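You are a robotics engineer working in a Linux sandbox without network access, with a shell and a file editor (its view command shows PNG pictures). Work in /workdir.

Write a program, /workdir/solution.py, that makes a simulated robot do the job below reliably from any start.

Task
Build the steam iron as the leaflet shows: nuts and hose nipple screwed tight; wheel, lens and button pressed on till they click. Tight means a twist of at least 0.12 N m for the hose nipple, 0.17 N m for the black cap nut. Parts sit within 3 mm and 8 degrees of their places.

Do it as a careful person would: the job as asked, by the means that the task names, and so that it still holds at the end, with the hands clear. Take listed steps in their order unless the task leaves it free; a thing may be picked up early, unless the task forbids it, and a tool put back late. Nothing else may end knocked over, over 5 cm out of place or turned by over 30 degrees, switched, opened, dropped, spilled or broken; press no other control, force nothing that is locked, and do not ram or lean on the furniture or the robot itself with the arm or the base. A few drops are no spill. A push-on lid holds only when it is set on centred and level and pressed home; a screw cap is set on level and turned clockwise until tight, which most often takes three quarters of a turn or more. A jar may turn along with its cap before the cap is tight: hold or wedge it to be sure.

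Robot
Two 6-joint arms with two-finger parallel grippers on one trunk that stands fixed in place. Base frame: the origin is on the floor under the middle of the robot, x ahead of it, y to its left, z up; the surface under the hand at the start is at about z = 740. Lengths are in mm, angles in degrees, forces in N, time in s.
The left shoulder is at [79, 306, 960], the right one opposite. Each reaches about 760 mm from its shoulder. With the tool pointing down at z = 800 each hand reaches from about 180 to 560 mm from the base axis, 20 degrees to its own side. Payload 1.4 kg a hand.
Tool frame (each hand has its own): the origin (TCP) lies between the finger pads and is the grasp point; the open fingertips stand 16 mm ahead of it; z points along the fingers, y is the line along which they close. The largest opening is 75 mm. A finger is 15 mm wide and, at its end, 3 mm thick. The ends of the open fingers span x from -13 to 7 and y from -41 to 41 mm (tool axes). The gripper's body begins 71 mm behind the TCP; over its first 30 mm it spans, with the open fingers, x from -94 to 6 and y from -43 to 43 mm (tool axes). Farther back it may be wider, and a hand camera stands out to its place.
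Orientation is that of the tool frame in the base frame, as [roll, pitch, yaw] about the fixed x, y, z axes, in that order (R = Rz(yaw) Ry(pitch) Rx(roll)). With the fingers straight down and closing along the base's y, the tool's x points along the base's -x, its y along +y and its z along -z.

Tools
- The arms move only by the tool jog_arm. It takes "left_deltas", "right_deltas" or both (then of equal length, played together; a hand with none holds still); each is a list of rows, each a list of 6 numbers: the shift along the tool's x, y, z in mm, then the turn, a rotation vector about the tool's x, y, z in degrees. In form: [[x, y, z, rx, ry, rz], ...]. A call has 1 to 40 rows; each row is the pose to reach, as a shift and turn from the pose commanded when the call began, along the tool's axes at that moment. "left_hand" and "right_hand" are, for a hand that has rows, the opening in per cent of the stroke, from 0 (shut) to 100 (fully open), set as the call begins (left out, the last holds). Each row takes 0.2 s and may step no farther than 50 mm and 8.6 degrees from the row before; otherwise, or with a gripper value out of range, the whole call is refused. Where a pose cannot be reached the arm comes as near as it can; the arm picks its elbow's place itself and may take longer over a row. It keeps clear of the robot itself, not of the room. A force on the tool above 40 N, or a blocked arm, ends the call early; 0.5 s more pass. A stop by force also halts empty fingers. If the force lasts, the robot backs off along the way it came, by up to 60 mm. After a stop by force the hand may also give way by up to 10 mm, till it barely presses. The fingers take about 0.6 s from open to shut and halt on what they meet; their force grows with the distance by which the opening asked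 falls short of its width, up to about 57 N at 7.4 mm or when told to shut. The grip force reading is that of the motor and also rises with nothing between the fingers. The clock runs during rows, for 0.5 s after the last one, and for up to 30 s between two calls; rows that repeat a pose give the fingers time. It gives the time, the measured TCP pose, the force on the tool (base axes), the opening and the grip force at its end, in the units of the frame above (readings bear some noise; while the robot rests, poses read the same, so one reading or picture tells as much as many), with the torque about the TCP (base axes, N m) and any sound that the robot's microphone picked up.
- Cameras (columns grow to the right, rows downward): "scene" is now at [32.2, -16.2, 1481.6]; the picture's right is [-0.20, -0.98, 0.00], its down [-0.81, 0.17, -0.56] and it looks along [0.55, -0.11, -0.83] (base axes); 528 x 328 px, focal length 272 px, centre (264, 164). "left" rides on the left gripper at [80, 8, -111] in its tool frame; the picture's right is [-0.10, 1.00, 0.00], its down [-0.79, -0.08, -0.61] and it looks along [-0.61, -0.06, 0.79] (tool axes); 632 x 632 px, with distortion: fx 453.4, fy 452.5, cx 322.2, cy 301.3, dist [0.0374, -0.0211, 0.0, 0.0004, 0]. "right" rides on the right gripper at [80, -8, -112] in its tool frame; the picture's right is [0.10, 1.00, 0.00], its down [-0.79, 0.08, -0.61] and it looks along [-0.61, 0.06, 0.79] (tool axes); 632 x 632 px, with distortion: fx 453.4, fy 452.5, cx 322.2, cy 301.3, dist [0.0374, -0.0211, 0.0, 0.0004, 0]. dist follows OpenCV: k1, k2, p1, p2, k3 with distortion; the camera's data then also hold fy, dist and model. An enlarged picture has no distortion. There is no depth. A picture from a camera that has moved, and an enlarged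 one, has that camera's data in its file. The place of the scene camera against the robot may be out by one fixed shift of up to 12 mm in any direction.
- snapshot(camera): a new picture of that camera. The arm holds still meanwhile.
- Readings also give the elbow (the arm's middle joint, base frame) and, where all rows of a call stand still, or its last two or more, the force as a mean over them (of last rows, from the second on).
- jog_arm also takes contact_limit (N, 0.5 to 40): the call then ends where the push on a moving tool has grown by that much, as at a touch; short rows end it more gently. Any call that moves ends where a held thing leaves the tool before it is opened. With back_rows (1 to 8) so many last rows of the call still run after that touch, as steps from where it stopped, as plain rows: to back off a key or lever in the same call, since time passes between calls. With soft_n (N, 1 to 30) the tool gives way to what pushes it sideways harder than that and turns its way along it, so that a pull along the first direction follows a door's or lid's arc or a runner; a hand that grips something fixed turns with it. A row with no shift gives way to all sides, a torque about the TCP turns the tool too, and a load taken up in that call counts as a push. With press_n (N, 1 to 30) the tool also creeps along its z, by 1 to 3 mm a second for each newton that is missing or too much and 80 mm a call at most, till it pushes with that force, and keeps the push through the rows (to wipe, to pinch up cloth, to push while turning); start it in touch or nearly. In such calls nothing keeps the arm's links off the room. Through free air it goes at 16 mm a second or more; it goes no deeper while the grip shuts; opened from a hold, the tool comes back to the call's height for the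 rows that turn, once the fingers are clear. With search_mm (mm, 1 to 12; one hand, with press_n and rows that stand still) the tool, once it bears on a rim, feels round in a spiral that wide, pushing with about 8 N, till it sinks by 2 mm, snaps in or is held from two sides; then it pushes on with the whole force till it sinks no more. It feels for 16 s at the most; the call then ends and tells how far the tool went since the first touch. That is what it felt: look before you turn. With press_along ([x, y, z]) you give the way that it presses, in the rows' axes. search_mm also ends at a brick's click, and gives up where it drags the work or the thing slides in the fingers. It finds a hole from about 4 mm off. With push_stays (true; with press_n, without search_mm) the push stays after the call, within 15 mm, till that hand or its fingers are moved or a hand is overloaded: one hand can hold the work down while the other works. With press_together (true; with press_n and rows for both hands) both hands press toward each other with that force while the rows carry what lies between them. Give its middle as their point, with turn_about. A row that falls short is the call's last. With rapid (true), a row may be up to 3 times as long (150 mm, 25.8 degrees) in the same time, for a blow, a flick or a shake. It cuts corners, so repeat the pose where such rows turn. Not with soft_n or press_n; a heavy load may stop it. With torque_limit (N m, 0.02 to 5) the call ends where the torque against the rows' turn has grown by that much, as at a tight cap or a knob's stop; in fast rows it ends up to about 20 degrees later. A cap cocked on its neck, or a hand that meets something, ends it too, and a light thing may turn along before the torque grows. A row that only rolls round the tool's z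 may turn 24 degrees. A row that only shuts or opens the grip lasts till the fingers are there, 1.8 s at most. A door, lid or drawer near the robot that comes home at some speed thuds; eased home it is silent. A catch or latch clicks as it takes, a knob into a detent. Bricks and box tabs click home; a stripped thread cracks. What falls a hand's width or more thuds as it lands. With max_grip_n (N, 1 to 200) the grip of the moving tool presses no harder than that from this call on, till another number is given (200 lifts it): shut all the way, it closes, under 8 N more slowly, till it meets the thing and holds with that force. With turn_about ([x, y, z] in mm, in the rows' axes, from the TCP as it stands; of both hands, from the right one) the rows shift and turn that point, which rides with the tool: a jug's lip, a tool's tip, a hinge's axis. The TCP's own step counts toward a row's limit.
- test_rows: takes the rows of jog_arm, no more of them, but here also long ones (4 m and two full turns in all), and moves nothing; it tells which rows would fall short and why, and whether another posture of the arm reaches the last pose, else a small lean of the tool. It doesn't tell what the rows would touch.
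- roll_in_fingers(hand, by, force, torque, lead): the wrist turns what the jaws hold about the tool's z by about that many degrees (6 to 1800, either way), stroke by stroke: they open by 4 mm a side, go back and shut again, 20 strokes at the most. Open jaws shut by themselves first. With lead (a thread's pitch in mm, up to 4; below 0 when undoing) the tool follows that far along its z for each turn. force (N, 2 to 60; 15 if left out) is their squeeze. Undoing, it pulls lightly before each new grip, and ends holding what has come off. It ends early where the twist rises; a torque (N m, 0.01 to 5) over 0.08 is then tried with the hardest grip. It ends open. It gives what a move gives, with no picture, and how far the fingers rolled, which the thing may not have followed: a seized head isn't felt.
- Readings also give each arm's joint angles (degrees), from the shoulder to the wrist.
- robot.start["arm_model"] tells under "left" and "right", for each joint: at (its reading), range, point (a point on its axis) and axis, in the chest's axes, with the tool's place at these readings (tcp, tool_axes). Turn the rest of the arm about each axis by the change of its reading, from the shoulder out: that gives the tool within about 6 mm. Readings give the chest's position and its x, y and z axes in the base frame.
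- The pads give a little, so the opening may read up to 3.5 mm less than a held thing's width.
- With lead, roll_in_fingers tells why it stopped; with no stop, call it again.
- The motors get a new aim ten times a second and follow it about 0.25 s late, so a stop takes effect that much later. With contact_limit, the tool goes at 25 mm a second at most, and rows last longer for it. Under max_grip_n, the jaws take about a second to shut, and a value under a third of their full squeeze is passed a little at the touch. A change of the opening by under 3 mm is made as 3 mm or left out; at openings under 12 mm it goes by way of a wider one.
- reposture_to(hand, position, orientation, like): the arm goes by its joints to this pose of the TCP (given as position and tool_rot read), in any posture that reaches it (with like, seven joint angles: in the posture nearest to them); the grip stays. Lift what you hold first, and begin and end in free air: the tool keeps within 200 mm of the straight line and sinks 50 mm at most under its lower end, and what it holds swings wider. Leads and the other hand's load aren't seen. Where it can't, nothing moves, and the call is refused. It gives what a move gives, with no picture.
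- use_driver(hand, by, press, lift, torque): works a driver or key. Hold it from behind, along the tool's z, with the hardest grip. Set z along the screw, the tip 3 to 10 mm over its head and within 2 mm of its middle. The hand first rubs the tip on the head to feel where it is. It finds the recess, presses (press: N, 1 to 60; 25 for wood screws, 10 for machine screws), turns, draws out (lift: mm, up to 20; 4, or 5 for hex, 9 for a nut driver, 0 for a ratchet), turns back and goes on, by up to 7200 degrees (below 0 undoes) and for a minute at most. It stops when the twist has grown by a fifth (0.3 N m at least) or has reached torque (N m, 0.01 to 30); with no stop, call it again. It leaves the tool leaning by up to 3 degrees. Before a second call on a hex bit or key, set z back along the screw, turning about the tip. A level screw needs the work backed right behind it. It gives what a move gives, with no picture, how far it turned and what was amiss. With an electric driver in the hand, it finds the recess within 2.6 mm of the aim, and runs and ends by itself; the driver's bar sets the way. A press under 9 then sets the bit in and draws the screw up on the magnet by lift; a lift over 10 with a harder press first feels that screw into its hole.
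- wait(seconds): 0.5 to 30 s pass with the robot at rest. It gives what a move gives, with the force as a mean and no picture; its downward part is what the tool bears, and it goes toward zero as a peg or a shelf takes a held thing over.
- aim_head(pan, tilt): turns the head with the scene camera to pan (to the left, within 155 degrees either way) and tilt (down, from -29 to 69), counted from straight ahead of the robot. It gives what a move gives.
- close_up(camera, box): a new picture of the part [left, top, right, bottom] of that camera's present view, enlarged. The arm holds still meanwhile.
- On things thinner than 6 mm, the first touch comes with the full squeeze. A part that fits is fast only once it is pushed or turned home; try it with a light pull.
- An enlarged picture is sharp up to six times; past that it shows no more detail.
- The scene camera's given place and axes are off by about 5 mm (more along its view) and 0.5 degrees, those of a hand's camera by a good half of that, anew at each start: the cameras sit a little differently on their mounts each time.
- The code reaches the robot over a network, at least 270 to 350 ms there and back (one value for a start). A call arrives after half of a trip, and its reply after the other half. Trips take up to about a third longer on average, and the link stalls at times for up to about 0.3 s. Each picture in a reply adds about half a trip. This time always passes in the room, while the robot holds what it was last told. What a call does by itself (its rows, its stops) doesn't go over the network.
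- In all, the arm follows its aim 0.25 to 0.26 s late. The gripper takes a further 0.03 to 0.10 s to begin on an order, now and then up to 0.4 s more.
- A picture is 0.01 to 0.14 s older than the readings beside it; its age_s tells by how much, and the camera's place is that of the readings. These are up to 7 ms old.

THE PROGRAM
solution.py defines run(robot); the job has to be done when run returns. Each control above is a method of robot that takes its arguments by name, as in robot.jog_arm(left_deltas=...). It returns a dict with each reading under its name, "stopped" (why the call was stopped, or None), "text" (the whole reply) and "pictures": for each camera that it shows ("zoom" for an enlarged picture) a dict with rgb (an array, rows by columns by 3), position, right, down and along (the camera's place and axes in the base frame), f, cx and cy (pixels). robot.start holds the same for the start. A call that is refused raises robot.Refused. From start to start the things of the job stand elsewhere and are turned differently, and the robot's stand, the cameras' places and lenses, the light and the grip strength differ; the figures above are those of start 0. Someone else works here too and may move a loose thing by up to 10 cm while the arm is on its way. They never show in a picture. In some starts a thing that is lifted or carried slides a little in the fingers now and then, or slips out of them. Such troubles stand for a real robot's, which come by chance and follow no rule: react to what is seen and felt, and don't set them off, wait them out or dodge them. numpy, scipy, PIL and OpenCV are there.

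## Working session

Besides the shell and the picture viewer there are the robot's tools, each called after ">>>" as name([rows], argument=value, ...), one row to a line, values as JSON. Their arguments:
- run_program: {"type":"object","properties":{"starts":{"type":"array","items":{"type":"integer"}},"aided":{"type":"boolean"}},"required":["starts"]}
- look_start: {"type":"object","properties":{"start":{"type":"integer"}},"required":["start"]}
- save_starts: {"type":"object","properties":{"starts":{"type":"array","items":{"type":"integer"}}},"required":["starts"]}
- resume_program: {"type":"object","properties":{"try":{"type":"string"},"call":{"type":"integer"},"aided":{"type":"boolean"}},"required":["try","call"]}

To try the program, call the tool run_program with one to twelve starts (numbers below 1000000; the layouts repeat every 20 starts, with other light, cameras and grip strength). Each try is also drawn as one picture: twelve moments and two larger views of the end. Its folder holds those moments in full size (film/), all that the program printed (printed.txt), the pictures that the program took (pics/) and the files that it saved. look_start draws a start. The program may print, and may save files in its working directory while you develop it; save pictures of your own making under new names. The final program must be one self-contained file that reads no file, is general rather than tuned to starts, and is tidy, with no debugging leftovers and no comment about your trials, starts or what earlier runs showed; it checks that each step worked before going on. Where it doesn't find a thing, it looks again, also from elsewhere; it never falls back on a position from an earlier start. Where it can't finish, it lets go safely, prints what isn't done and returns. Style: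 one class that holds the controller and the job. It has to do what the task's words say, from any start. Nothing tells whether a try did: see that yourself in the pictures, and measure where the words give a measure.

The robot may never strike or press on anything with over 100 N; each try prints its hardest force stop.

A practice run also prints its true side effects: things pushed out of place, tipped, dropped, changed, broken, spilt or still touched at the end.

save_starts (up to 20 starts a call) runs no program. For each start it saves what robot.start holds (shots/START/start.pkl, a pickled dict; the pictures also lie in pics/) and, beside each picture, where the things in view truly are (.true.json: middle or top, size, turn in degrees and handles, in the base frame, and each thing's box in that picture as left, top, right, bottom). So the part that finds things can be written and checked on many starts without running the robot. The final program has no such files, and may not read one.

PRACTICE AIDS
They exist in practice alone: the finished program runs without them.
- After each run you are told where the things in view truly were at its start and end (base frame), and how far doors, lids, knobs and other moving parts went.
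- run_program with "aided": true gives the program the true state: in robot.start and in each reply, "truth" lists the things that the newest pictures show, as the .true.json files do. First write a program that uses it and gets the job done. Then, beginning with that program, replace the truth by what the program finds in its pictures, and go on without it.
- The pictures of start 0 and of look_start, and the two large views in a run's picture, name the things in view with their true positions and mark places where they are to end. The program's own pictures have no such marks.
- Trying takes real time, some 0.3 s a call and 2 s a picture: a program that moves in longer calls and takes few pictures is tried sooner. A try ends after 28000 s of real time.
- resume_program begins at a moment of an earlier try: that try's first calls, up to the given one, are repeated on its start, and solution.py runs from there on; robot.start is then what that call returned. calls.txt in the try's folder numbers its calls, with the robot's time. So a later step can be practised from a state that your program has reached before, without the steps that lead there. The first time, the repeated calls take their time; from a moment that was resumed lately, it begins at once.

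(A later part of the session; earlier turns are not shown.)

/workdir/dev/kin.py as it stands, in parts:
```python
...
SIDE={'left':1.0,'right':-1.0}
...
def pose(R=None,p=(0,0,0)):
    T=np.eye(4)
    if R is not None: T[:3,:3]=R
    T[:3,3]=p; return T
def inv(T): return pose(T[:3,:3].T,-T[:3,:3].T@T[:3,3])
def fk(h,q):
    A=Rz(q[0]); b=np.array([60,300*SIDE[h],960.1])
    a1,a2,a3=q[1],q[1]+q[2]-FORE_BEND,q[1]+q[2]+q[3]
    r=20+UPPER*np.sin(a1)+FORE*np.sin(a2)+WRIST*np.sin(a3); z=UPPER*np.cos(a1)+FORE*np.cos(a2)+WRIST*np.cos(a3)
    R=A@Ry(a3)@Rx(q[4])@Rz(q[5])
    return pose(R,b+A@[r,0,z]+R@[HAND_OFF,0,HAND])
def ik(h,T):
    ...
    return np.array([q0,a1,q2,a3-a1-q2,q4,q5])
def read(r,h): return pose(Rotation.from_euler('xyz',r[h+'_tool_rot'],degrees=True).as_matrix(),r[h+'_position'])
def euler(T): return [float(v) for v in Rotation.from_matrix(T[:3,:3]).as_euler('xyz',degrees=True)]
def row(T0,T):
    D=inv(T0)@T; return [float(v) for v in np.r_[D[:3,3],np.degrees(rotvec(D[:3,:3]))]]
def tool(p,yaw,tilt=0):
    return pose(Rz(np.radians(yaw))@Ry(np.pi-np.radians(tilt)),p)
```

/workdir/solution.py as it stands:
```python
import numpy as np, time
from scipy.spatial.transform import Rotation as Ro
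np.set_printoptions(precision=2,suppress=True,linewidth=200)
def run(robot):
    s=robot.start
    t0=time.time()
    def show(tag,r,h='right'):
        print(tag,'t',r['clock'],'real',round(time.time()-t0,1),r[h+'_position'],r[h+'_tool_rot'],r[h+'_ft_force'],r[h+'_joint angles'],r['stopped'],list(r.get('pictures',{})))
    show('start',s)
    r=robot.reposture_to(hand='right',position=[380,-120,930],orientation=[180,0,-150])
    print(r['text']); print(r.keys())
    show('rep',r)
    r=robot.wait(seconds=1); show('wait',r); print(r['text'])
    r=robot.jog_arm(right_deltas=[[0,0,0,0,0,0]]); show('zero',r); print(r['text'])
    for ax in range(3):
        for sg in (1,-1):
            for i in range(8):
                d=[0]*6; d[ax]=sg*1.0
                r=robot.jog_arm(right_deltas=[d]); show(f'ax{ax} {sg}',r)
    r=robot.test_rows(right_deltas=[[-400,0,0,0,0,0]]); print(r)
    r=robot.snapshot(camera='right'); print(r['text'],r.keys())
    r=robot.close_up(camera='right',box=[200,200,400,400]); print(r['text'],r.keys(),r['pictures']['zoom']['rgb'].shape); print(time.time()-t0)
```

```bash
cd /workdir; cat dev/kin.py > solution.py; cat >> solution.py <<'E'
import pickle, time
def run(robot):
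    t0=time.time()
    log=[]; pics={}
    truth={}
    def note(r):
        for t in r.get('truth',[]): truth[(t['name'],tuple(t['centre']))]=t
    note(robot.start)
    cmd={}
    def rep(h,T):
        r=robot.reposture_to(hand=h,position=[float(v) for v in T[:3,3]],orientation=euler(T)); cmd[h]=T; return r
    def jog(goal,n,hold=0,**k):
        a={}
        for h,T in goal.items():
            q0,q1=ik(h,cmd[h]),ik(h,T)
            a[h+'_deltas']=[row(cmd[h],fk(h,q0+(q1-q0)*min(1,(i+1)/n))) for i in range(n+hold)]
        r=robot.jog_arm(**a,**k); cmd.update(goal)
        log.append((dict(cmd),{k:v for k,v in r.items() if k not in('pictures','text','truth')}))
        return r
    def keep(name,r,cam):
        note(r); p=dict(r['pictures'][cam]); pics[name]=p
    def zoom(name,cam,p0,P,k):
        d=np.array(P)-p0['position']; z=d@p0['along']; u=p0['cx']+p0['f']*(d@p0['right'])/z; v=p0['cy']+p0['f']*(d@p0['down'])/z
        H,W=p0['rgb'].shape[:2]; w,h=W/k/2,H/k/2
        u=np.clip(u,w,W-w); v=np.clip(v,h,H-h)
        keep(name,robot.close_up(camera=cam,box=[float(u-w),float(v-h),float(u+w),float(v+h)]),'zoom')
    for h,s in SIDE.items(): rep(h,tool([120,s*600,950],s*78))
    r=robot.snapshot(camera='scene'); keep('scene',r,'scene'); sc=pics['scene']
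    get=lambda n:[np.array(t['centre']) for (k,_),t in truth.items() if k==n]
    for n in ['soleplate','heating element','pressure plate','thermostat','steel cover','cork handle','thermostat wheel','white spacer','black cap nut','handle post','washer','hose nipple']:
        for P in get(n)[:1]: zoom('s_'+n,'scene',sc,P,5 if n=='soleplate' else 6)
    print('t',time.time()-t0)
    S=get('soleplate')[0]
    k=0
    for dz,back,yaw,tilt in [(130,0,0,0),(130,0,-50,0),(130,0,50,0),(130,0,-100,0),(130,0,100,0),(110,30,0,30),(60,130,0,40),(140,0,0,-10)]:
        for h in SIDE:
            az=np.degrees(np.arctan2(S[1]-300*SIDE[h],S[0]-60))
            if h=='left' and k%3: continue
            u=np.array([np.cos(np.radians(az+yaw)),np.sin(np.radians(az+yaw)),0])
            T=tool(S+[0,0,dz]-u*(back+(60 if tilt<20 else 0)),az+yaw,tilt)
            if ik(h,T) is None: continue
            o='left' if h=='right' else 'right'
            try:
                if np.linalg.norm(cmd[o][:3,3]-S)<300: rep(o,tool([200,SIDE[o]*450,950],SIDE[o]*45))
                rep(h,T)
            except robot.Refused as e: print(e); continue
            r0=robot.wait(seconds=1.0)
            r=robot.snapshot(camera=h); keep(f'sole_{h}_{k}',r,h); pics[f'sole_{h}_{k}']['T']=read(r0,h)
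        k+=1
    print('t',time.time()-t0)
    rng=np.random.default_rng(0)
    for p,tilt in [([380,200,920],0),([470,250,880],25)]:
        base={h:tool([p[0],p[1]*s,p[2]],-15*s,tilt) for h,s in SIDE.items()}
        for h in SIDE: rep(h,base[h])
        for amp in [2,2,2,2,2,2,.5,.5,.5,.5,.5,.5]:
            dq=np.radians(rng.choice([-1,1],6)*amp*np.array([1,1,1,2,2,2])*rng.uniform(.7,1.3,6))
            q={h:ik(h,cmd[h]) for h in SIDE}
            dq=np.where(np.abs(q['left']+dq-ik('left',base['left']))>np.radians(4)*np.array([1,1,1,2,2,2]),-dq,dq)
            jog({h:fk(h,q[h]+dq) for h in SIDE},3)
            jog(dict(cmd),4)
    print('t',time.time()-t0)
    pickle.dump((log,pics,list(truth.values())),open('data.pkl','wb'))
E
```

```text
(no output)
```

>>> run_program(starts=[1,9,15], aided=true)

```text
start 1: the program ran to its end; ended at 151 s after 102 calls; force stops 0; side effects: none; picture: runs/005_start1/film.png
truly, at the start (base frame, mm): soleplate middle [348.0, -3.0, 811.0], turned -11.0 degrees; heating element middle [459.0, 340.0, 755.0], turned -82.0 degrees; pressure plate middle [367.0, 338.0, 748.0], turned -82.0 degrees; thermostat middle [501.0, 235.0, 767.0], turned -69.0 degrees; thermal fuse middle [394.0, 224.0, 754.0], turned -82.0 degrees; steel cover middle [446.0, -254.0, 771.0], turned -84.0 degrees; cork handle middle [334.0, -241.0, 758.0], turned -84.0 degrees; white spacer middle [293.0, 376.0, 752.0], turned -82.0 degrees; handle post middle [248.0, -194.0, 766.0], turned -84.0 degrees; washer middle [249.0, -320.0, 753.0], turned -84.0 degrees; white spacer middle [238.0, 369.0, 752.0], turned -82.0 degrees; handle post middle [255.0, -254.0, 766.0], turned -84.0 degrees; washer middle [255.0, -372.0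, 753.0], turned -84.0 degrees; black cap nut middle [245.0, 294.0, 753.0], turned 98.0 degrees; black cap nut middle [255.0, 220.0, 753.0], turned 98.0 degrees; thermostat wheel middle [326.0, 209.0, 751.0], turned 98.0 degrees
truly, at the end (base frame, mm): soleplate middle [348.0, -3.0, 811.0], turned -11.0 degrees; heating element middle [459.0, 340.0, 755.0], turned -82.0 degrees; pressure plate middle [367.0, 338.0, 748.0], turned -82.0 degrees; thermostat middle [501.0, 235.0, 767.0], turned -69.0 degrees; steel cover middle [446.0, -254.0, 771.0], turned -84.0 degrees; cork handle middle [334.0, -241.0, 758.0], turned -84.0 degrees; white spacer middle [293.0, 376.0, 752.0], turned -82.0 degrees; handle post middle [248.0, -194.0, 766.0], turned -84.0 degrees; washer middle [249.0, -320.0, 753.0], turned -84.0 degrees; white spacer middle [238.0, 369.0, 752.0], turned -82.0 degrees; handle post middle [255.0, -254.0, 766.0], turned -84.0 degrees; washer middle [255.0, -372.0, 753.0], turned -84.0 degrees; black cap nut middle [245.0, 294.0, 753.0], turned 98.0 degrees; black cap nut middle [255.0, 220.0, 753.0], turned 98.0 degrees; thermostat wheel middle [326.0, 209.0, 751.0], turned 98.0 degrees; hose nipple middle [342.0, -362.0, 758.0], turned 96.0 degrees
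t 13.979998350143433
it found no way there; nothing moved
t 67.40016984939575
t 127.70575284957886

start 9: the program ran to its end; ended at 122 s after 86 calls; force stops 0; side effects: none; picture: runs/005_start9/film.png
truly, at the start (base frame, mm): soleplate middle [379.0, 88.0, 811.0], turned -142.0 degrees; heating element middle [474.0, 388.0, 755.0], turned -90.0 degrees; pressure plate middle [381.0, 399.0, 748.0], turned -90.0 degrees; thermostat middle [553.0, 377.0, 763.0], turned 43.0 degrees; thermal fuse middle [394.0, 281.0, 754.0], turned -90.0 degrees; steel cover middle [455.0, -246.0, 771.0], turned -90.0 degrees; cork handle middle [345.0, -221.0, 758.0], turned -90.0 degrees; white spacer middle [313.0, 446.0, 752.0], turned -90.0 degrees; handle post middle [265.0, -165.0, 766.0], turned -90.0 degrees; washer middle [252.0, -290.0, 753.0], turned -90.0 degrees; handle post middle [265.0, -225.0, 766.0], turned -90.0 degrees; washer middle [252.0, -342.0, 753.0], turned -90.0 degrees; black cap nut middle [256.0, 371.0, 753.0], turned 90.0 degrees; black cap nut middle [256.0, 296.0, 753.0], turned 90.0 degrees; thermostat wheel middle [324.0, 276.0, 751.0], turned 90.0 degrees; yellow lamp lens middle [314.0, 341.0, 750.0], turned 90.0 degrees
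truly, at the end (base frame, mm): soleplate middle [379.0, 88.0, 811.0], turned -142.0 degrees; heating element middle [474.0, 388.0, 755.0], turned -90.0 degrees; pressure plate middle [381.0, 399.0, 748.0], turned -90.0 degrees; thermostat middle [553.0, 377.0, 763.0], turned 43.0 degrees; steel cover middle [455.0, -246.0, 771.0], turned -90.0 degrees; cork handle middle [345.0, -221.0, 758.0], turned -90.0 degrees; white spacer middle [313.0, 446.0, 752.0], turned -90.0 degrees; handle post middle [265.0, -165.0, 766.0], turned -90.0 degrees; washer middle [252.0, -290.0, 753.0], turned -90.0 degrees; white spacer middle [258.0, 446.0, 752.0], turned -90.0 degrees; handle post middle [265.0, -225.0, 766.0], turned -90.0 degrees; washer middle [252.0, -342.0, 753.0], turned -90.0 degrees; black cap nut middle [256.0, 371.0, 753.0], turned 90.0 degrees; black cap nut middle [256.0, 296.0, 753.0], turned 90.0 degrees; thermostat wheel middle [324.0, 276.0, 751.0], turned 90.0 degrees; hose nipple middle [340.0, -342.0, 758.0], turned 90.0 degrees
t 13.320460557937622
it found no way there; nothing moved
t 41.89249539375305
t 100.04635739326477

start 15: the program ran to its end; ended at 154 s after 103 calls; force stops 0; side effects: none; picture: runs/005_start15/film.png
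truly, at the start (base frame, mm): soleplate middle [363.0, -16.0, 811.0], turned -65.0 degrees; heating element middle [483.0, 408.0, 755.0], turned -86.0 degrees; pressure plate middle [371.0, 391.0, 748.0], turned -85.0 degrees; thermal fuse middle [393.0, 275.0, 754.0], turned -85.0 degrees; steel cover middle [475.0, -295.0, 771.0], turned -88.0 degrees; cork handle middle [364.0, -273.0, 758.0], turned -88.0 degrees; handle post middle [282.0, -220.0, 766.0], turned -88.0 degrees; handle post middle [284.0, -280.0, 766.0], turned -88.0 degrees; black cap nut middle [248.0, 353.0, 753.0], turned 95.0 degrees; black cap nut middle [254.0, 279.0, 753.0], turned 95.0 degrees; thermostat wheel middle [323.0, 264.0, 751.0], turned 95.0 degrees; yellow lamp lens middle [308.0, 328.0, 750.0], turned 95.0 degrees; hose nipple middle [363.0, -395.0, 758.0], turned 92.0 degrees; iron cover tray middle [390.0, -302.0, 748.0], turned -88.0 degrees; iron element tray middle [367.0, 348.0, 748.0], turned -85.0 degrees; iron leaflet middle [670.0, 0.0, 873.0], turned -90.0 degrees
truly, at the end (base frame, mm): soleplate middle [363.0, -16.0, 811.0], turned -65.0 degrees; heating element middle [483.0, 408.0, 755.0], turned -86.0 degrees; pressure plate middle [371.0, 391.0, 748.0], turned -85.0 degrees; thermostat middle [511.0, 250.0, 767.0], turned 85.0 degrees; steel cover middle [475.0, -295.0, 771.0], turned -88.0 degrees; cork handle middle [364.0, -273.0, 758.0], turned -88.0 degrees; handle post middle [282.0, -220.0, 766.0], turned -88.0 degrees; washer middle [273.0, -345.0, 753.0], turned -88.0 degrees; handle post middle [284.0, -280.0, 766.0], turned -88.0 degrees; washer middle [275.0, -397.0, 753.0], turned -88.0 degrees; black cap nut middle [248.0, 353.0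, 753.0], turned 95.0 degrees; black cap nut middle [254.0, 279.0, 753.0], turned 95.0 degrees; thermostat wheel middle [323.0, 264.0, 751.0], turned 95.0 degrees; hose nipple middle [363.0, -395.0, 758.0], turned 92.0 degrees; iron cover tray middle [390.0, -302.0, 748.0], turned -88.0 degrees; iron element tray middle [367.0, 348.0, 748.0], turned -85.0 degrees
t 15.512821912765503
it found no way there; nothing moved
t 71.29138040542603
t 131.64022779464722
```

```bash
cd /workdir; ls runs; ls -la --time-style=full-iso runs/*/data.pkl
```

```text
002_start7
003_start7
005_start1
005_start15
005_start9
-rw-r--r-- 1 agent agent 18296667 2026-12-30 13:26:06.271507211 +0000 runs/005_start1/data.pkl
-rw-r--r-- 1 agent agent 18817435 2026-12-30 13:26:10.879507432 +0000 runs/005_start15/data.pkl
-rw-r--r-- 1 agent agent 12302027 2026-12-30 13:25:41.099506008 +0000 runs/005_start9/data.pkl
```

```bash
cd /workdir
cat > dev/mont.py <<'E'
import numpy as np, cv2
def mont(ims,cols,path,scale=1.0,labels=None):
    h=max(i.shape[0] for i in ims); w=max(i.shape[1] for i in ims)
    rows=(len(ims)+cols-1)//cols
    W=np.zeros((rows*h,cols*w,3),np.uint8)
    for k,im in enumerate(ims):
        im=np.ascontiguousarray(im).copy()
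        if labels: cv2.putText(im,str(labels[k]),(4,18),0,0.6,(255,255,0),2)
        W[k//cols*h:k//cols*h+im.shape[0],k%cols*w:k%cols*w+im.shape[1]]=im
    if scale!=1: W=cv2.resize(W,None,fx=scale,fy=scale,interpolation=cv2.INTER_AREA if scale<1 else cv2.INTER_CUBIC)
    cv2.imwrite(path,W[:,:,::-1])
E
python3 - <<'E'
import sys,pickle; sys.path.insert(0,'dev')
from mont import *
log,pics,tr=pickle.load(open('runs/005_start1/data.pkl','rb'))
print(list(pics))
ks=[k for k in pics if k.startswith('s_')]
mont([pics[k]['rgb'] for k in ks if k not in('s_white spacer','s_washer','s_black cap nut')],3,'/tmp/a.png',1.2)
ks=[k for k in pics if k.startswith('sole')]
mont([pics[k]['rgb'] for k in ks[:8]],4,'/tmp/b.png',0.75,ks)
E
```

```text
['scene', 's_soleplate', 's_heating element', 's_pressure plate', 's_thermostat', 's_steel cover', 's_cork handle', 's_thermostat wheel', 's_white spacer', 's_black cap nut', 's_handle post', 's_washer', 'sole_left_0', 'sole_right_0', 'sole_right_1', 'sole_right_2', 'sole_left_3', 'sole_right_3', 'sole_right_4', 'sole_right_5', 'sole_left_6', 'sole_right_6']
```

View /tmp/a.png

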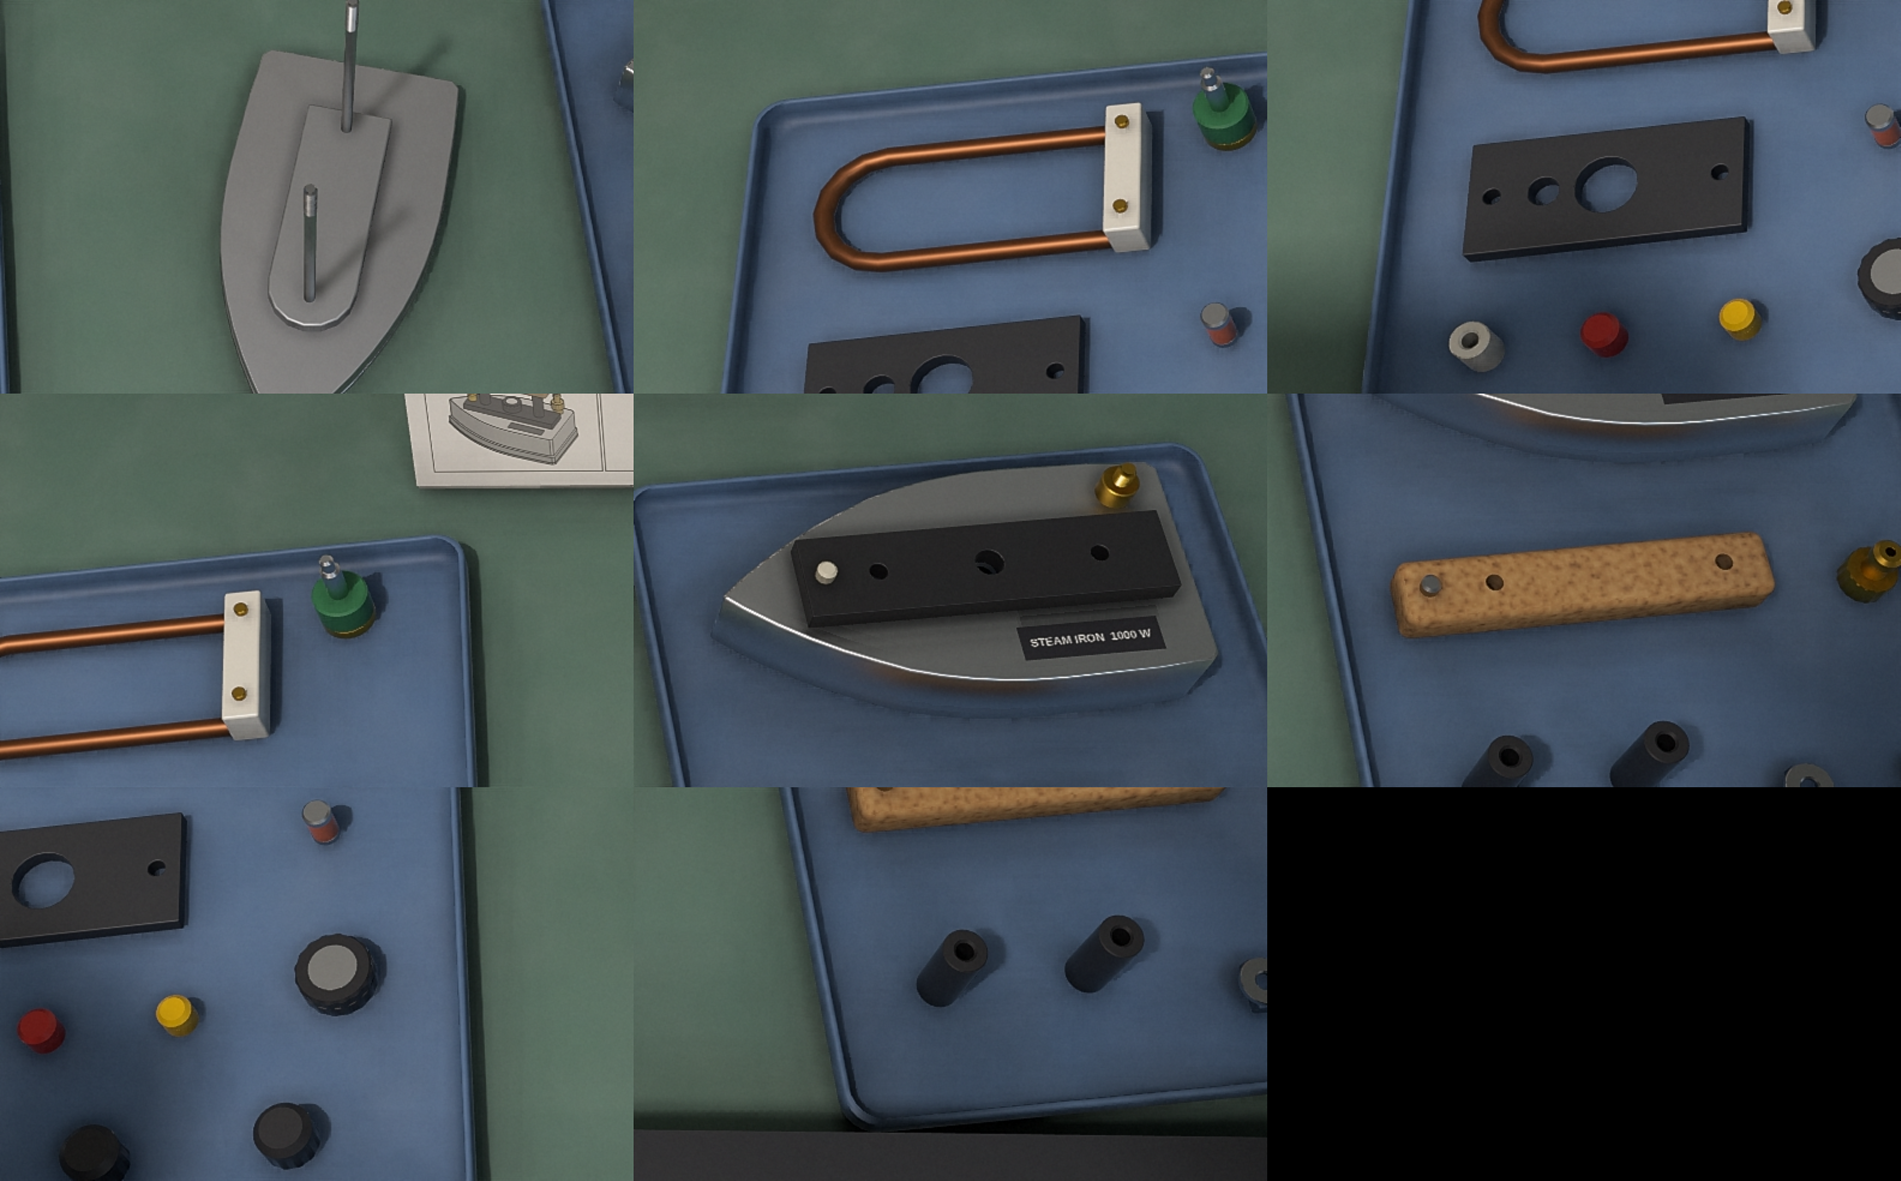

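View /tmp/b.png

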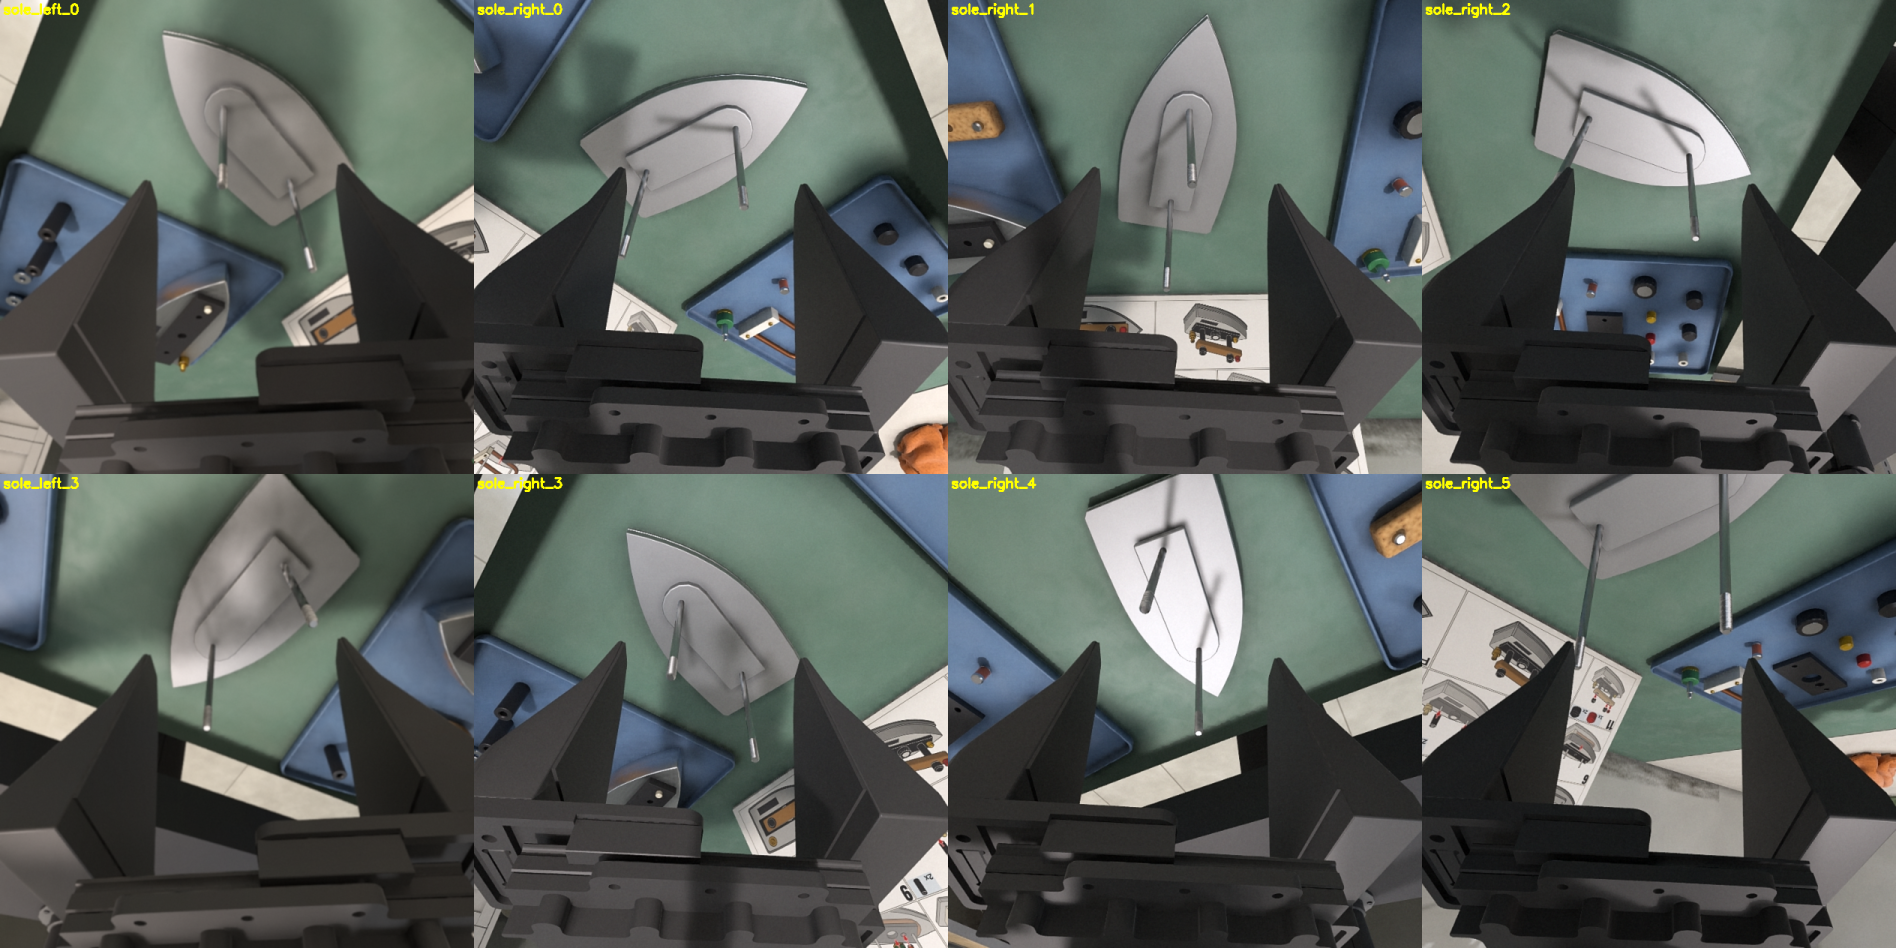

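```bash
cd /workdir; python3 - <<'E'
import sys,pickle; sys.path.insert(0,'dev')
from kin import *
np.set_printoptions(precision=2,suppress=True,linewidth=200)
for s in (1,9,15):
    log,pics,tr=pickle.load(open(f'runs/005_start{s}/data.pkl','rb'))
    for h in SIDE:
        C=np.degrees([ik(h,c[h]) for c,r in log]); Q=np.degrees([ik(h,read(r,h)) for c,r in log])
        if s==1 and h=='right':
            for i in list(range(2,24,2)): print(C[i]-C[i-1],'|',C[i]-Q[i],'|',C[i+1]-Q[i+1])
        for o in (0,24):
            idx=np.arange(o+2,o+12,2); d=np.sign(C[idx]-C[idx-1])
            for nm,E in (('now',C[idx]-Q[idx]),('late',C[idx+1]-Q[idx+1])):
                pos=np.array([E[d[:,j]>0,j].mean() if (d[:,j]>0).any() else np.nan for j in range(6)]); neg=np.array([E[d[:,j]<0,j].mean() if (d[:,j]<0).any() else np.nan for j in range(6)])
                if nm=='late' : print(s,h,o,nm,'band',(pos-neg)/2,'bias',(pos+neg)/2)
E
```

```text
1 left 0 late band [0.29 1.05 0.85 0.86 0.6  0.59] bias [ 0.01  0.02 -0.23 -0.   -0.07  0.03]
1 left 24 late band [0.41 0.81 1.02 0.97 0.71 0.62] bias [-0.06 -0.26 -0.31  0.13 -0.1  -0.  ]
[ 2.43  1.44 -2.28  3.22  4.87  4.1 ] | [ 0.33  1.43 -1.47  1.05  0.96  0.98] | [ 0.29  1.42 -1.43  0.92  0.67  0.74]
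[-1.55 -2.2  -2.18 -4.28 -3.72 -5.19] | [-0.62 -0.86 -0.57 -1.11 -1.19 -1.12] | [-0.54 -0.81 -0.56 -0.89 -0.86 -0.74]
[-2.23  1.87 -1.56  4.53  4.06  3.54] | [-0.39  0.8  -0.54  0.92  1.08  1.08] | [-0.42  0.72 -0.44  0.61  0.87  0.85]
[-1.83 -2.09  1.79  4.23 -3.61  3.74] | [-0.4  -1.27  1.31  0.59 -0.81  0.94] | [-0.39 -1.26  1.27  0.52 -0.7   0.85]
[-1.5   2.4   2.34 -3.37  4.9   2.94] | [-0.42  1.06  0.88 -0.99  0.92  1.07] | [-0.39  1.06  0.8  -0.66  0.6   0.8 ]
[ 0.59 -0.42  0.37 -0.94  0.82 -0.75] | [ 0.01  0.65  0.79 -0.91  0.68  0.05] | [ 0.04  0.66  0.63 -0.46  0.65  0.08]
[ 0.41 -0.63  0.46 -0.76  1.08  1.26] | [ 0.29 -0.01  0.6  -0.62  0.84  0.77] | [ 0.26  0.03  0.51 -0.5   0.73  0.54]
[-0.48 -0.54 -0.65  1.27 -0.98 -1.15] | [-0.06 -0.47 -0.16  0.58 -0.13 -0.46] | [-0.08 -0.46 -0.15  0.56 -0.13 -0.37]
[-0.47 -0.57 -0.56  1.26 -0.77  1.14] | [-0.35 -1.   -0.63  1.03 -0.61  0.58] | [-0.28 -0.96 -0.67  1.03 -0.5   0.55]
[ 0.61  0.64  0.64  0.79  1.28 -1.23] | [ 0.28 -0.32 -0.1   0.89  0.58 -0.43] | [ 0.27 -0.4  -0.02  0.78  0.59 -0.34]
[-0.59  0.63 -0.43 -1.02 -0.97 -1.26] | [-0.26  0.17 -0.39 -0.19 -0.32 -1.04] | [-0.23  0.21 -0.43 -0.08 -0.24 -0.91]
1 right 0 late band [0.36 1.05 0.92 0.73 0.75 0.77] bias [-0.07  0.01  0.11 -0.04 -0.03  0.04]
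1 right 24 late band [0.45 0.7  1.03 1.   0.79 0.86] bias [ 0.02  0.01 -0.51  0.22 -0.04 -0.01]
9 left 0 late band [0.27 1.02 0.92 0.56 0.69 0.75] bias [-0.   -0.05 -0.04 -0.15 -0.09 -0.07]
9 left 24 late band [0.39 0.79 0.92 0.8  0.77 0.67] bias [ 0.03 -0.3  -0.35  0.01 -0.04  0.03]
9 right 0 late band [0.39 1.03 0.82 0.69 0.64 0.68] bias [-0.02 -0.12 -0.19  0.   -0.08 -0.07]
9 right 24 late band [0.33 0.82 0.77 0.79 0.61 0.62] bias [ 0.01 -0.37 -0.17 -0.08 -0.04 -0.  ]
15 left 0 late band [0.51 1.09 0.83 0.71 0.67 0.6 ] bias [ 0.04 -0.08 -0.29 -0.09  0.03  0.22]
15 left 24 late band [0.55 0.74 0.95 1.14 0.75 0.71] bias [-0.03 -0.19 -0.36  0.19 -0.14  0.  ]
15 right 0 late band [0.41 1.03 0.88 0.69 0.89 0.74] bias [-0.06  0.05 -0.23  0.04  0.06 -0.02]
15 right 24 late band [0.36 0.76 0.92 0.96 0.76 0.66] bias [ 0.05 -0.35 -0.08 -0.1   0.12  0.09]
```

```bash
cd /workdir
cat > dev/common.py <<'E'
import pickle, time
class X:
    def __init__(s,robot): s.r=robot; s.cmd={}; s.pics={}; s.last=robot.start
    def rep(s,h,T):
        try: s.last=s.r.reposture_to(hand=h,position=[float(v) for v in T[:3,3]],orientation=euler(T)); s.cmd[h]=T; return True
        except s.r.Refused as e: print('refused',h,T[:3,3],e); return False
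    def jog(s,h,T,n=None,hold=0,**k):
        q0,q1=ik(h,s.cmd[h]),ik(h,T)
        if q1 is None: print('no ik'); return False
        if n is None: n=int(max(np.abs(np.degrees(q1-q0)).sum()/8,np.linalg.norm(T[:3,3]-s.cmd[h][:3,3])/35))+1
        s.last=s.r.jog_arm(**{h+'_deltas':[row(s.cmd[h],fk(h,q0+(q1-q0)*min(1,(i+1)/n))) for i in range(n+hold)]},**k); s.cmd[h]=T
        if s.last['stopped']: print('STOP',s.last['stopped'])
        return True
    def grip(s,h,w): s.last=s.r.jog_arm(**{h+'_deltas':[[0]*6]*4,h+'_hand':w/.75})
    def keep(s,name,r,cam,src):
        p=dict(r['pictures'][cam]); p['cam']=src; p['read']={k:v for k,v in s.last.items() if k not in('pictures','text','truth','arm_model')}; p['truth']=r.get('truth'); s.pics[name]=p; return p
    def snap(s,name,cam): return s.keep(name,s.r.snapshot(camera=cam),cam,cam)
    def box(s,name,cam,u,v,k):
        W,H=(528,328) if cam=='scene' else (632,632); w,h=W/k/2,H/k/2
        u=np.clip(u,w,W-w); v=np.clip(v,h,H-h)
        return s.keep(name,s.r.close_up(camera=cam,box=[float(u-w),float(v-h),float(u+w),float(v+h)]),'zoom',cam)
    def zoom(s,name,cam,P,k):
        p0=s.r.start['pictures'][cam]; C=pose(np.c_[p0['right'],p0['down'],p0['along']],p0['position'])
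        if cam!='scene': C=read(s.last,cam)@inv(read(s.r.start,cam))@C
        d=(inv(C)@np.r_[P,1])[:3]
        return s.box(name,cam,p0['cx']+p0['f']*d[0]/d[2],p0['cy']+p0['f']*d[1]/d[2],k)
    def save(s): pickle.dump(s.pics,open('data.pkl','wb'))
def azim(h,P): return np.degrees(np.arctan2(P[1]-300*SIDE[h],P[0]-60))
E
cat dev/kin.py dev/common.py > solution.py; cat >> solution.py <<'E'
def run(robot):
    x=X(robot)
    for h,s in SIDE.items(): x.rep(h,tool([250,s*420,950],s*30))
    parts={'left':dict(thermo=(501,235,767),fuse=(394,224,754),wheel=(326,209,751),lens=(307,272,750),button=(299,326,750),spacer=(293,376,752),nut=(255,220,753),plate=(367,338,748),element=(459,340,755),block=(468,275,755)),
     'right':dict(post=(248,-194,766),washer=(255,-372,753),nipple=(342,-362,758),handle=(334,-241,758),hpeg=(327,-176,770),cover=(446,-254,771),stub=(490,-335,792),cpeg=(440,-205,795),tip=(300,-6,878))}
    for h in SIDE:
        for n,P in parts[h].items():
            P=np.array(P,float); az=azim(h,P); big=n in('plate','element','handle','cover')
            for k,(dy,t) in enumerate([(0,0),(0,35)]+([(80,0),(-80,0)] if big else [])):
                T=tool(P+[0,0,55 if big else 45 if t==0 else 35],az+dy,t)
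                if t: T=T@pose(p=[0,0,-25])
                if big: T=T@pose(p=[20,0,-15])
                if ik(h,T) is None: T=tool(T[:3,3],az+dy,15)
                if ik(h,T) is None: continue
                up=s=None
                if k==0 and (n=='tip' or n in('thermo','post')): x.rep(h,tool(P+[0,0,90 if n!='tip' else 60],az,15))
                x.jog(h,T,hold=2)
                x.zoom(f'{n}_{k}',h,P,1.1 if big else 1.8 if n=='block' else 3)
        x.rep(h,tool([330,SIDE[h]*250,950],0))
        for w in (75,40,16,0):
            x.grip(h,w); x.box(f'fing_{h}_{w}',h,316,316,1); 
            if w in(16,0): x.box(f'fingz_{h}_{w}',h,322,270,3)
            print(h,w,x.last[h+'_gripper_width'],x.last[h+'_gripper_force'])
        x.grip(h,75)
    x.rep('left',tool([330,280,960],-90,35))
    x.grip('right',30)
    for k,yaw in enumerate([0,90,-90]):
        x.rep('right',tool([330,-120,900],yaw+20 if yaw else 0,0)); x.last=robot.wait(seconds=1)
        x.box(f'grip_{k}','left',316,316,1.3)
        x.zoom(f'grips_{k}','scene',[330,-120,970],2.5)
    x.save()
E
```

```text
(no output)
```

>>> run_program(starts=[1,21,41])

```text
start 1: the program ran to its end; ended at 294 s after 135 calls; force stops 0; side effects: none; picture: runs/006_start1/film.png
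truly, at the start (base frame, mm): soleplate middle [348.0, -3.0, 811.0], turned -11.0 degrees; heating element middle [459.0, 340.0, 755.0], turned -82.0 degrees; pressure plate middle [367.0, 338.0, 748.0], turned -82.0 degrees; thermostat middle [501.0, 235.0, 767.0], turned -69.0 degrees; thermal fuse middle [394.0, 224.0, 754.0], turned -82.0 degrees; steel cover middle [446.0, -254.0, 771.0], turned -84.0 degrees; cork handle middle [334.0, -241.0, 758.0], turned -84.0 degrees; white spacer middle [293.0, 376.0, 752.0], turned -82.0 degrees; handle post middle [248.0, -194.0, 766.0], turned -84.0 degrees; washer middle [249.0, -320.0, 753.0], turned -84.0 degrees; white spacer middle [238.0, 369.0, 752.0], turned -82.0 degrees; handle post middle [255.0, -254.0, 766.0], turned -84.0 degrees; washer middle [255.0, -372.0, 753.0], turned -84.0 degrees; black cap nut middle [245.0, 294.0, 753.0], turned 98.0 degrees; black cap nut middle [255.0, 220.0, 753.0], turned 98.0 degrees; thermostat wheel middle [326.0, 209.0, 751.0], turned 98.0 degrees
truly, at the end (base frame, mm): soleplate middle [348.0, -3.0, 811.0], turned -11.0 degrees; heating element middle [459.0, 340.0, 755.0], turned -82.0 degrees; pressure plate middle [367.0, 338.0, 748.0], turned -82.0 degrees; thermostat middle [512.0, 228.0, 767.0], turned -64.0 degrees; thermal fuse middle [394.0, 224.0, 754.0], turned -82.0 degrees; steel cover middle [445.0, -243.0, 771.0], turned -80.0 degrees; cork handle middle [334.0, -241.0, 758.0], turned -84.0 degrees; white spacer middle [293.0, 376.0, 752.0], turned -82.0 degrees; handle post middle [248.0, -194.0, 766.0], turned -84.0 degrees; washer middle [249.0, -320.0, 753.0], turned -84.0 degrees; white spacer middle [239.0, 369.0, 752.0], turned -82.0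 degrees; handle post middle [255.0, -254.0, 766.0], turned -84.0 degrees; washer middle [255.0, -372.0, 753.0], turned -84.0 degrees; black cap nut middle [246.0, 294.0, 753.0], turned 98.0 degrees; black cap nut middle [255.0, 220.0, 753.0], turned 98.0 degrees; thermostat wheel middle [326.0, 209.0, 751.0], turned 98.0 degrees
left 75 75.1 0.1
left 40 40.0 0.0
left 16 15.9 0.0
left 0 0.0 43.0
right 75 75.1 0.0
right 40 40.0 0.0
right 16 15.9 0.0
right 0 0.0 42.9

start 21: the program ran to its end; ended at 285 s after 135 calls; force stops 0; side effects: none; picture: runs/006_start21/film.png
truly, at the start (base frame, mm): soleplate middle [348.0, -3.0, 811.0], turned -11.0 degrees; heating element middle [459.0, 340.0, 755.0], turned -82.0 degrees; pressure plate middle [367.0, 338.0, 748.0], turned -82.0 degrees; thermostat middle [501.0, 235.0, 767.0], turned -69.0 degrees; thermal fuse middle [394.0, 224.0, 754.0], turned -82.0 degrees; steel cover middle [446.0, -254.0, 771.0], turned -84.0 degrees; cork handle middle [334.0, -241.0, 758.0], turned -84.0 degrees; handle post middle [248.0, -194.0, 766.0], turned -84.0 degrees; washer middle [249.0, -320.0, 753.0], turned -84.0 degrees; handle post middle [255.0, -254.0, 766.0], turned -84.0 degrees; black cap nut middle [245.0, 294.0, 753.0], turned 98.0 degrees; black cap nut middle [255.0, 220.0, 753.0], turned 98.0 degrees; thermostat wheel middle [326.0, 209.0, 751.0], turned 98.0 degrees; yellow lamp lens middle [307.0, 272.0, 750.0], turned 98.0 degrees; hose nipple middle [342.0, -362.0, 758.0], turned 96.0 degrees; iron cover tray middle [362.0, -268.0, 748.0], turned -84.0 degrees
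truly, at the end (base frame, mm): soleplate middle [348.0, -3.0, 811.0], turned -11.0 degrees; heating element middle [458.0, 337.0, 755.0], turned -81.0 degrees; pressure plate middle [367.0, 338.0, 748.0], turned -82.0 degrees; thermostat middle [501.0, 223.0, 767.0], turned -70.0 degrees; thermal fuse middle [394.0, 224.0, 754.0], turned -82.0 degrees; steel cover middle [445.0, -251.0, 771.0], turned -82.0 degrees; cork handle middle [334.0, -241.0, 758.0], turned -84.0 degrees; handle post middle [248.0, -194.0, 766.0], turned -84.0 degrees; washer middle [249.0, -320.0, 753.0], turned -84.0 degrees; handle post middle [255.0, -254.0, 766.0], turned -84.0 degrees; washer middle [255.0, -372.0, 753.0], turned -84.0 degrees; black cap nut middle [245.0, 294.0, 753.0], turned 98.0 degrees; black cap nut middle [255.0, 220.0, 753.0], turned 98.0 degrees; thermostat wheel middle [326.0, 209.0, 751.0], turned 98.0 degrees; yellow lamp lens middle [307.0, 272.0, 750.0], turned 98.0 degrees; hose nipple middle [342.0, -362.0, 758.0], turned 96.0 degrees
left 75 75.0 0.1
left 40 39.9 0.2
left 16 16.0 0.0
left 0 0.0 43.8
right 75 75.0 0.1
right 40 39.9 0.0
right 16 16.0 0.0
right 0 0.0 43.3

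start 41: the program ran to its end; ended at 284 s after 135 calls; force stops 0; side effects: none; picture: runs/006_start41/film.png
truly, at the start (base frame, mm): soleplate middle [348.0, -3.0, 811.0], turned -11.0 degrees; heating element middle [459.0, 340.0, 755.0], turned -82.0 degrees; pressure plate middle [367.0, 338.0, 748.0], turned -82.0 degrees; thermostat middle [501.0, 235.0, 767.0], turned -69.0 degrees; thermal fuse middle [394.0, 224.0, 754.0], turned -82.0 degrees; steel cover middle [446.0, -254.0, 771.0], turned -84.0 degrees; cork handle middle [334.0, -241.0, 758.0], turned -84.0 degrees; handle post middle [248.0, -194.0, 766.0], turned -84.0 degrees; washer middle [249.0, -320.0, 753.0], turned -84.0 degrees; handle post middle [255.0, -254.0, 766.0], turned -84.0 degrees; black cap nut middle [245.0, 294.0, 753.0], turned 98.0 degrees; black cap nut middle [255.0, 220.0, 753.0], turned 98.0 degrees; thermostat wheel middle [326.0, 209.0, 751.0], turned 98.0 degrees; yellow lamp lens middle [307.0, 272.0, 750.0], turned 98.0 degrees; hose nipple middle [342.0, -362.0, 758.0], turned 96.0 degrees; red steam button middle [300.0, 327.0, 750.0], turned 98.0 degrees
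truly, at the end (base frame, mm): soleplate middle [348.0, -3.0, 811.0], turned -11.0 degrees; heating element middle [452.0, 318.0, 755.0], turned -69.0 degrees; pressure plate middle [367.0, 338.0, 748.0], turned -82.0 degrees; thermostat middle [501.0, 235.0, 767.0], turned -69.0 degrees; thermal fuse middle [394.0, 223.0, 754.0], turned -82.0 degrees; steel cover middle [444.0, -242.0, 771.0], turned -79.0 degrees; cork handle middle [334.0, -241.0, 758.0], turned -84.0 degrees; handle post middle [248.0, -194.0, 766.0], turned -84.0 degrees; washer middle [249.0, -320.0, 753.0], turned -84.0 degrees; handle post middle [255.0, -254.0, 766.0], turned -84.0 degrees; washer middle [255.0, -372.0, 753.0], turned -84.0 degrees; black cap nut middle [246.0, 294.0, 753.0], turned 98.0 degrees; black cap nut middle [255.0, 220.0, 753.0], turned 98.0 degrees; thermostat wheel middle [326.0, 209.0, 751.0], turned 98.0 degrees; yellow lamp lens middle [307.0, 272.0, 750.0], turned 98.0 degrees; hose nipple middle [342.0, -362.0, 758.0], turned 96.0 degrees
left 75 75.1 0.1
left 40 40.1 0.0
left 16 16.0 0.2
left 0 0.0 44.0
right 75 75.1 0.2
right 40 40.1 0.0
right 16 16.0 0.1
right 0 0.0 43.1
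```

```bash
cd /workdir; python3 - <<'E'
import sys,pickle; sys.path.insert(0,'dev')
from mont import *
pics=pickle.load(open('runs/006_start21/data.pkl','rb'))
ks=[f'{n}_{k}' for n in ['thermo','fuse','wheel','lens','button','spacer','nut','post','washer','nipple'] for k in (0,1)]
mont([pics[k]['rgb'][::-1,::-1] for k in ks],5,'/tmp/a.png',0.6,ks)
ks=['grip_0','grip_1','grip_2','grips_0','grips_1','grips_2']
mont([pics[k]['rgb'][::-1,::-1] if 's' not in k else pics[k]['rgb'] for k in ks],3,'/tmp/b.png',0.9,ks)
E
```

```text
(no output)
```

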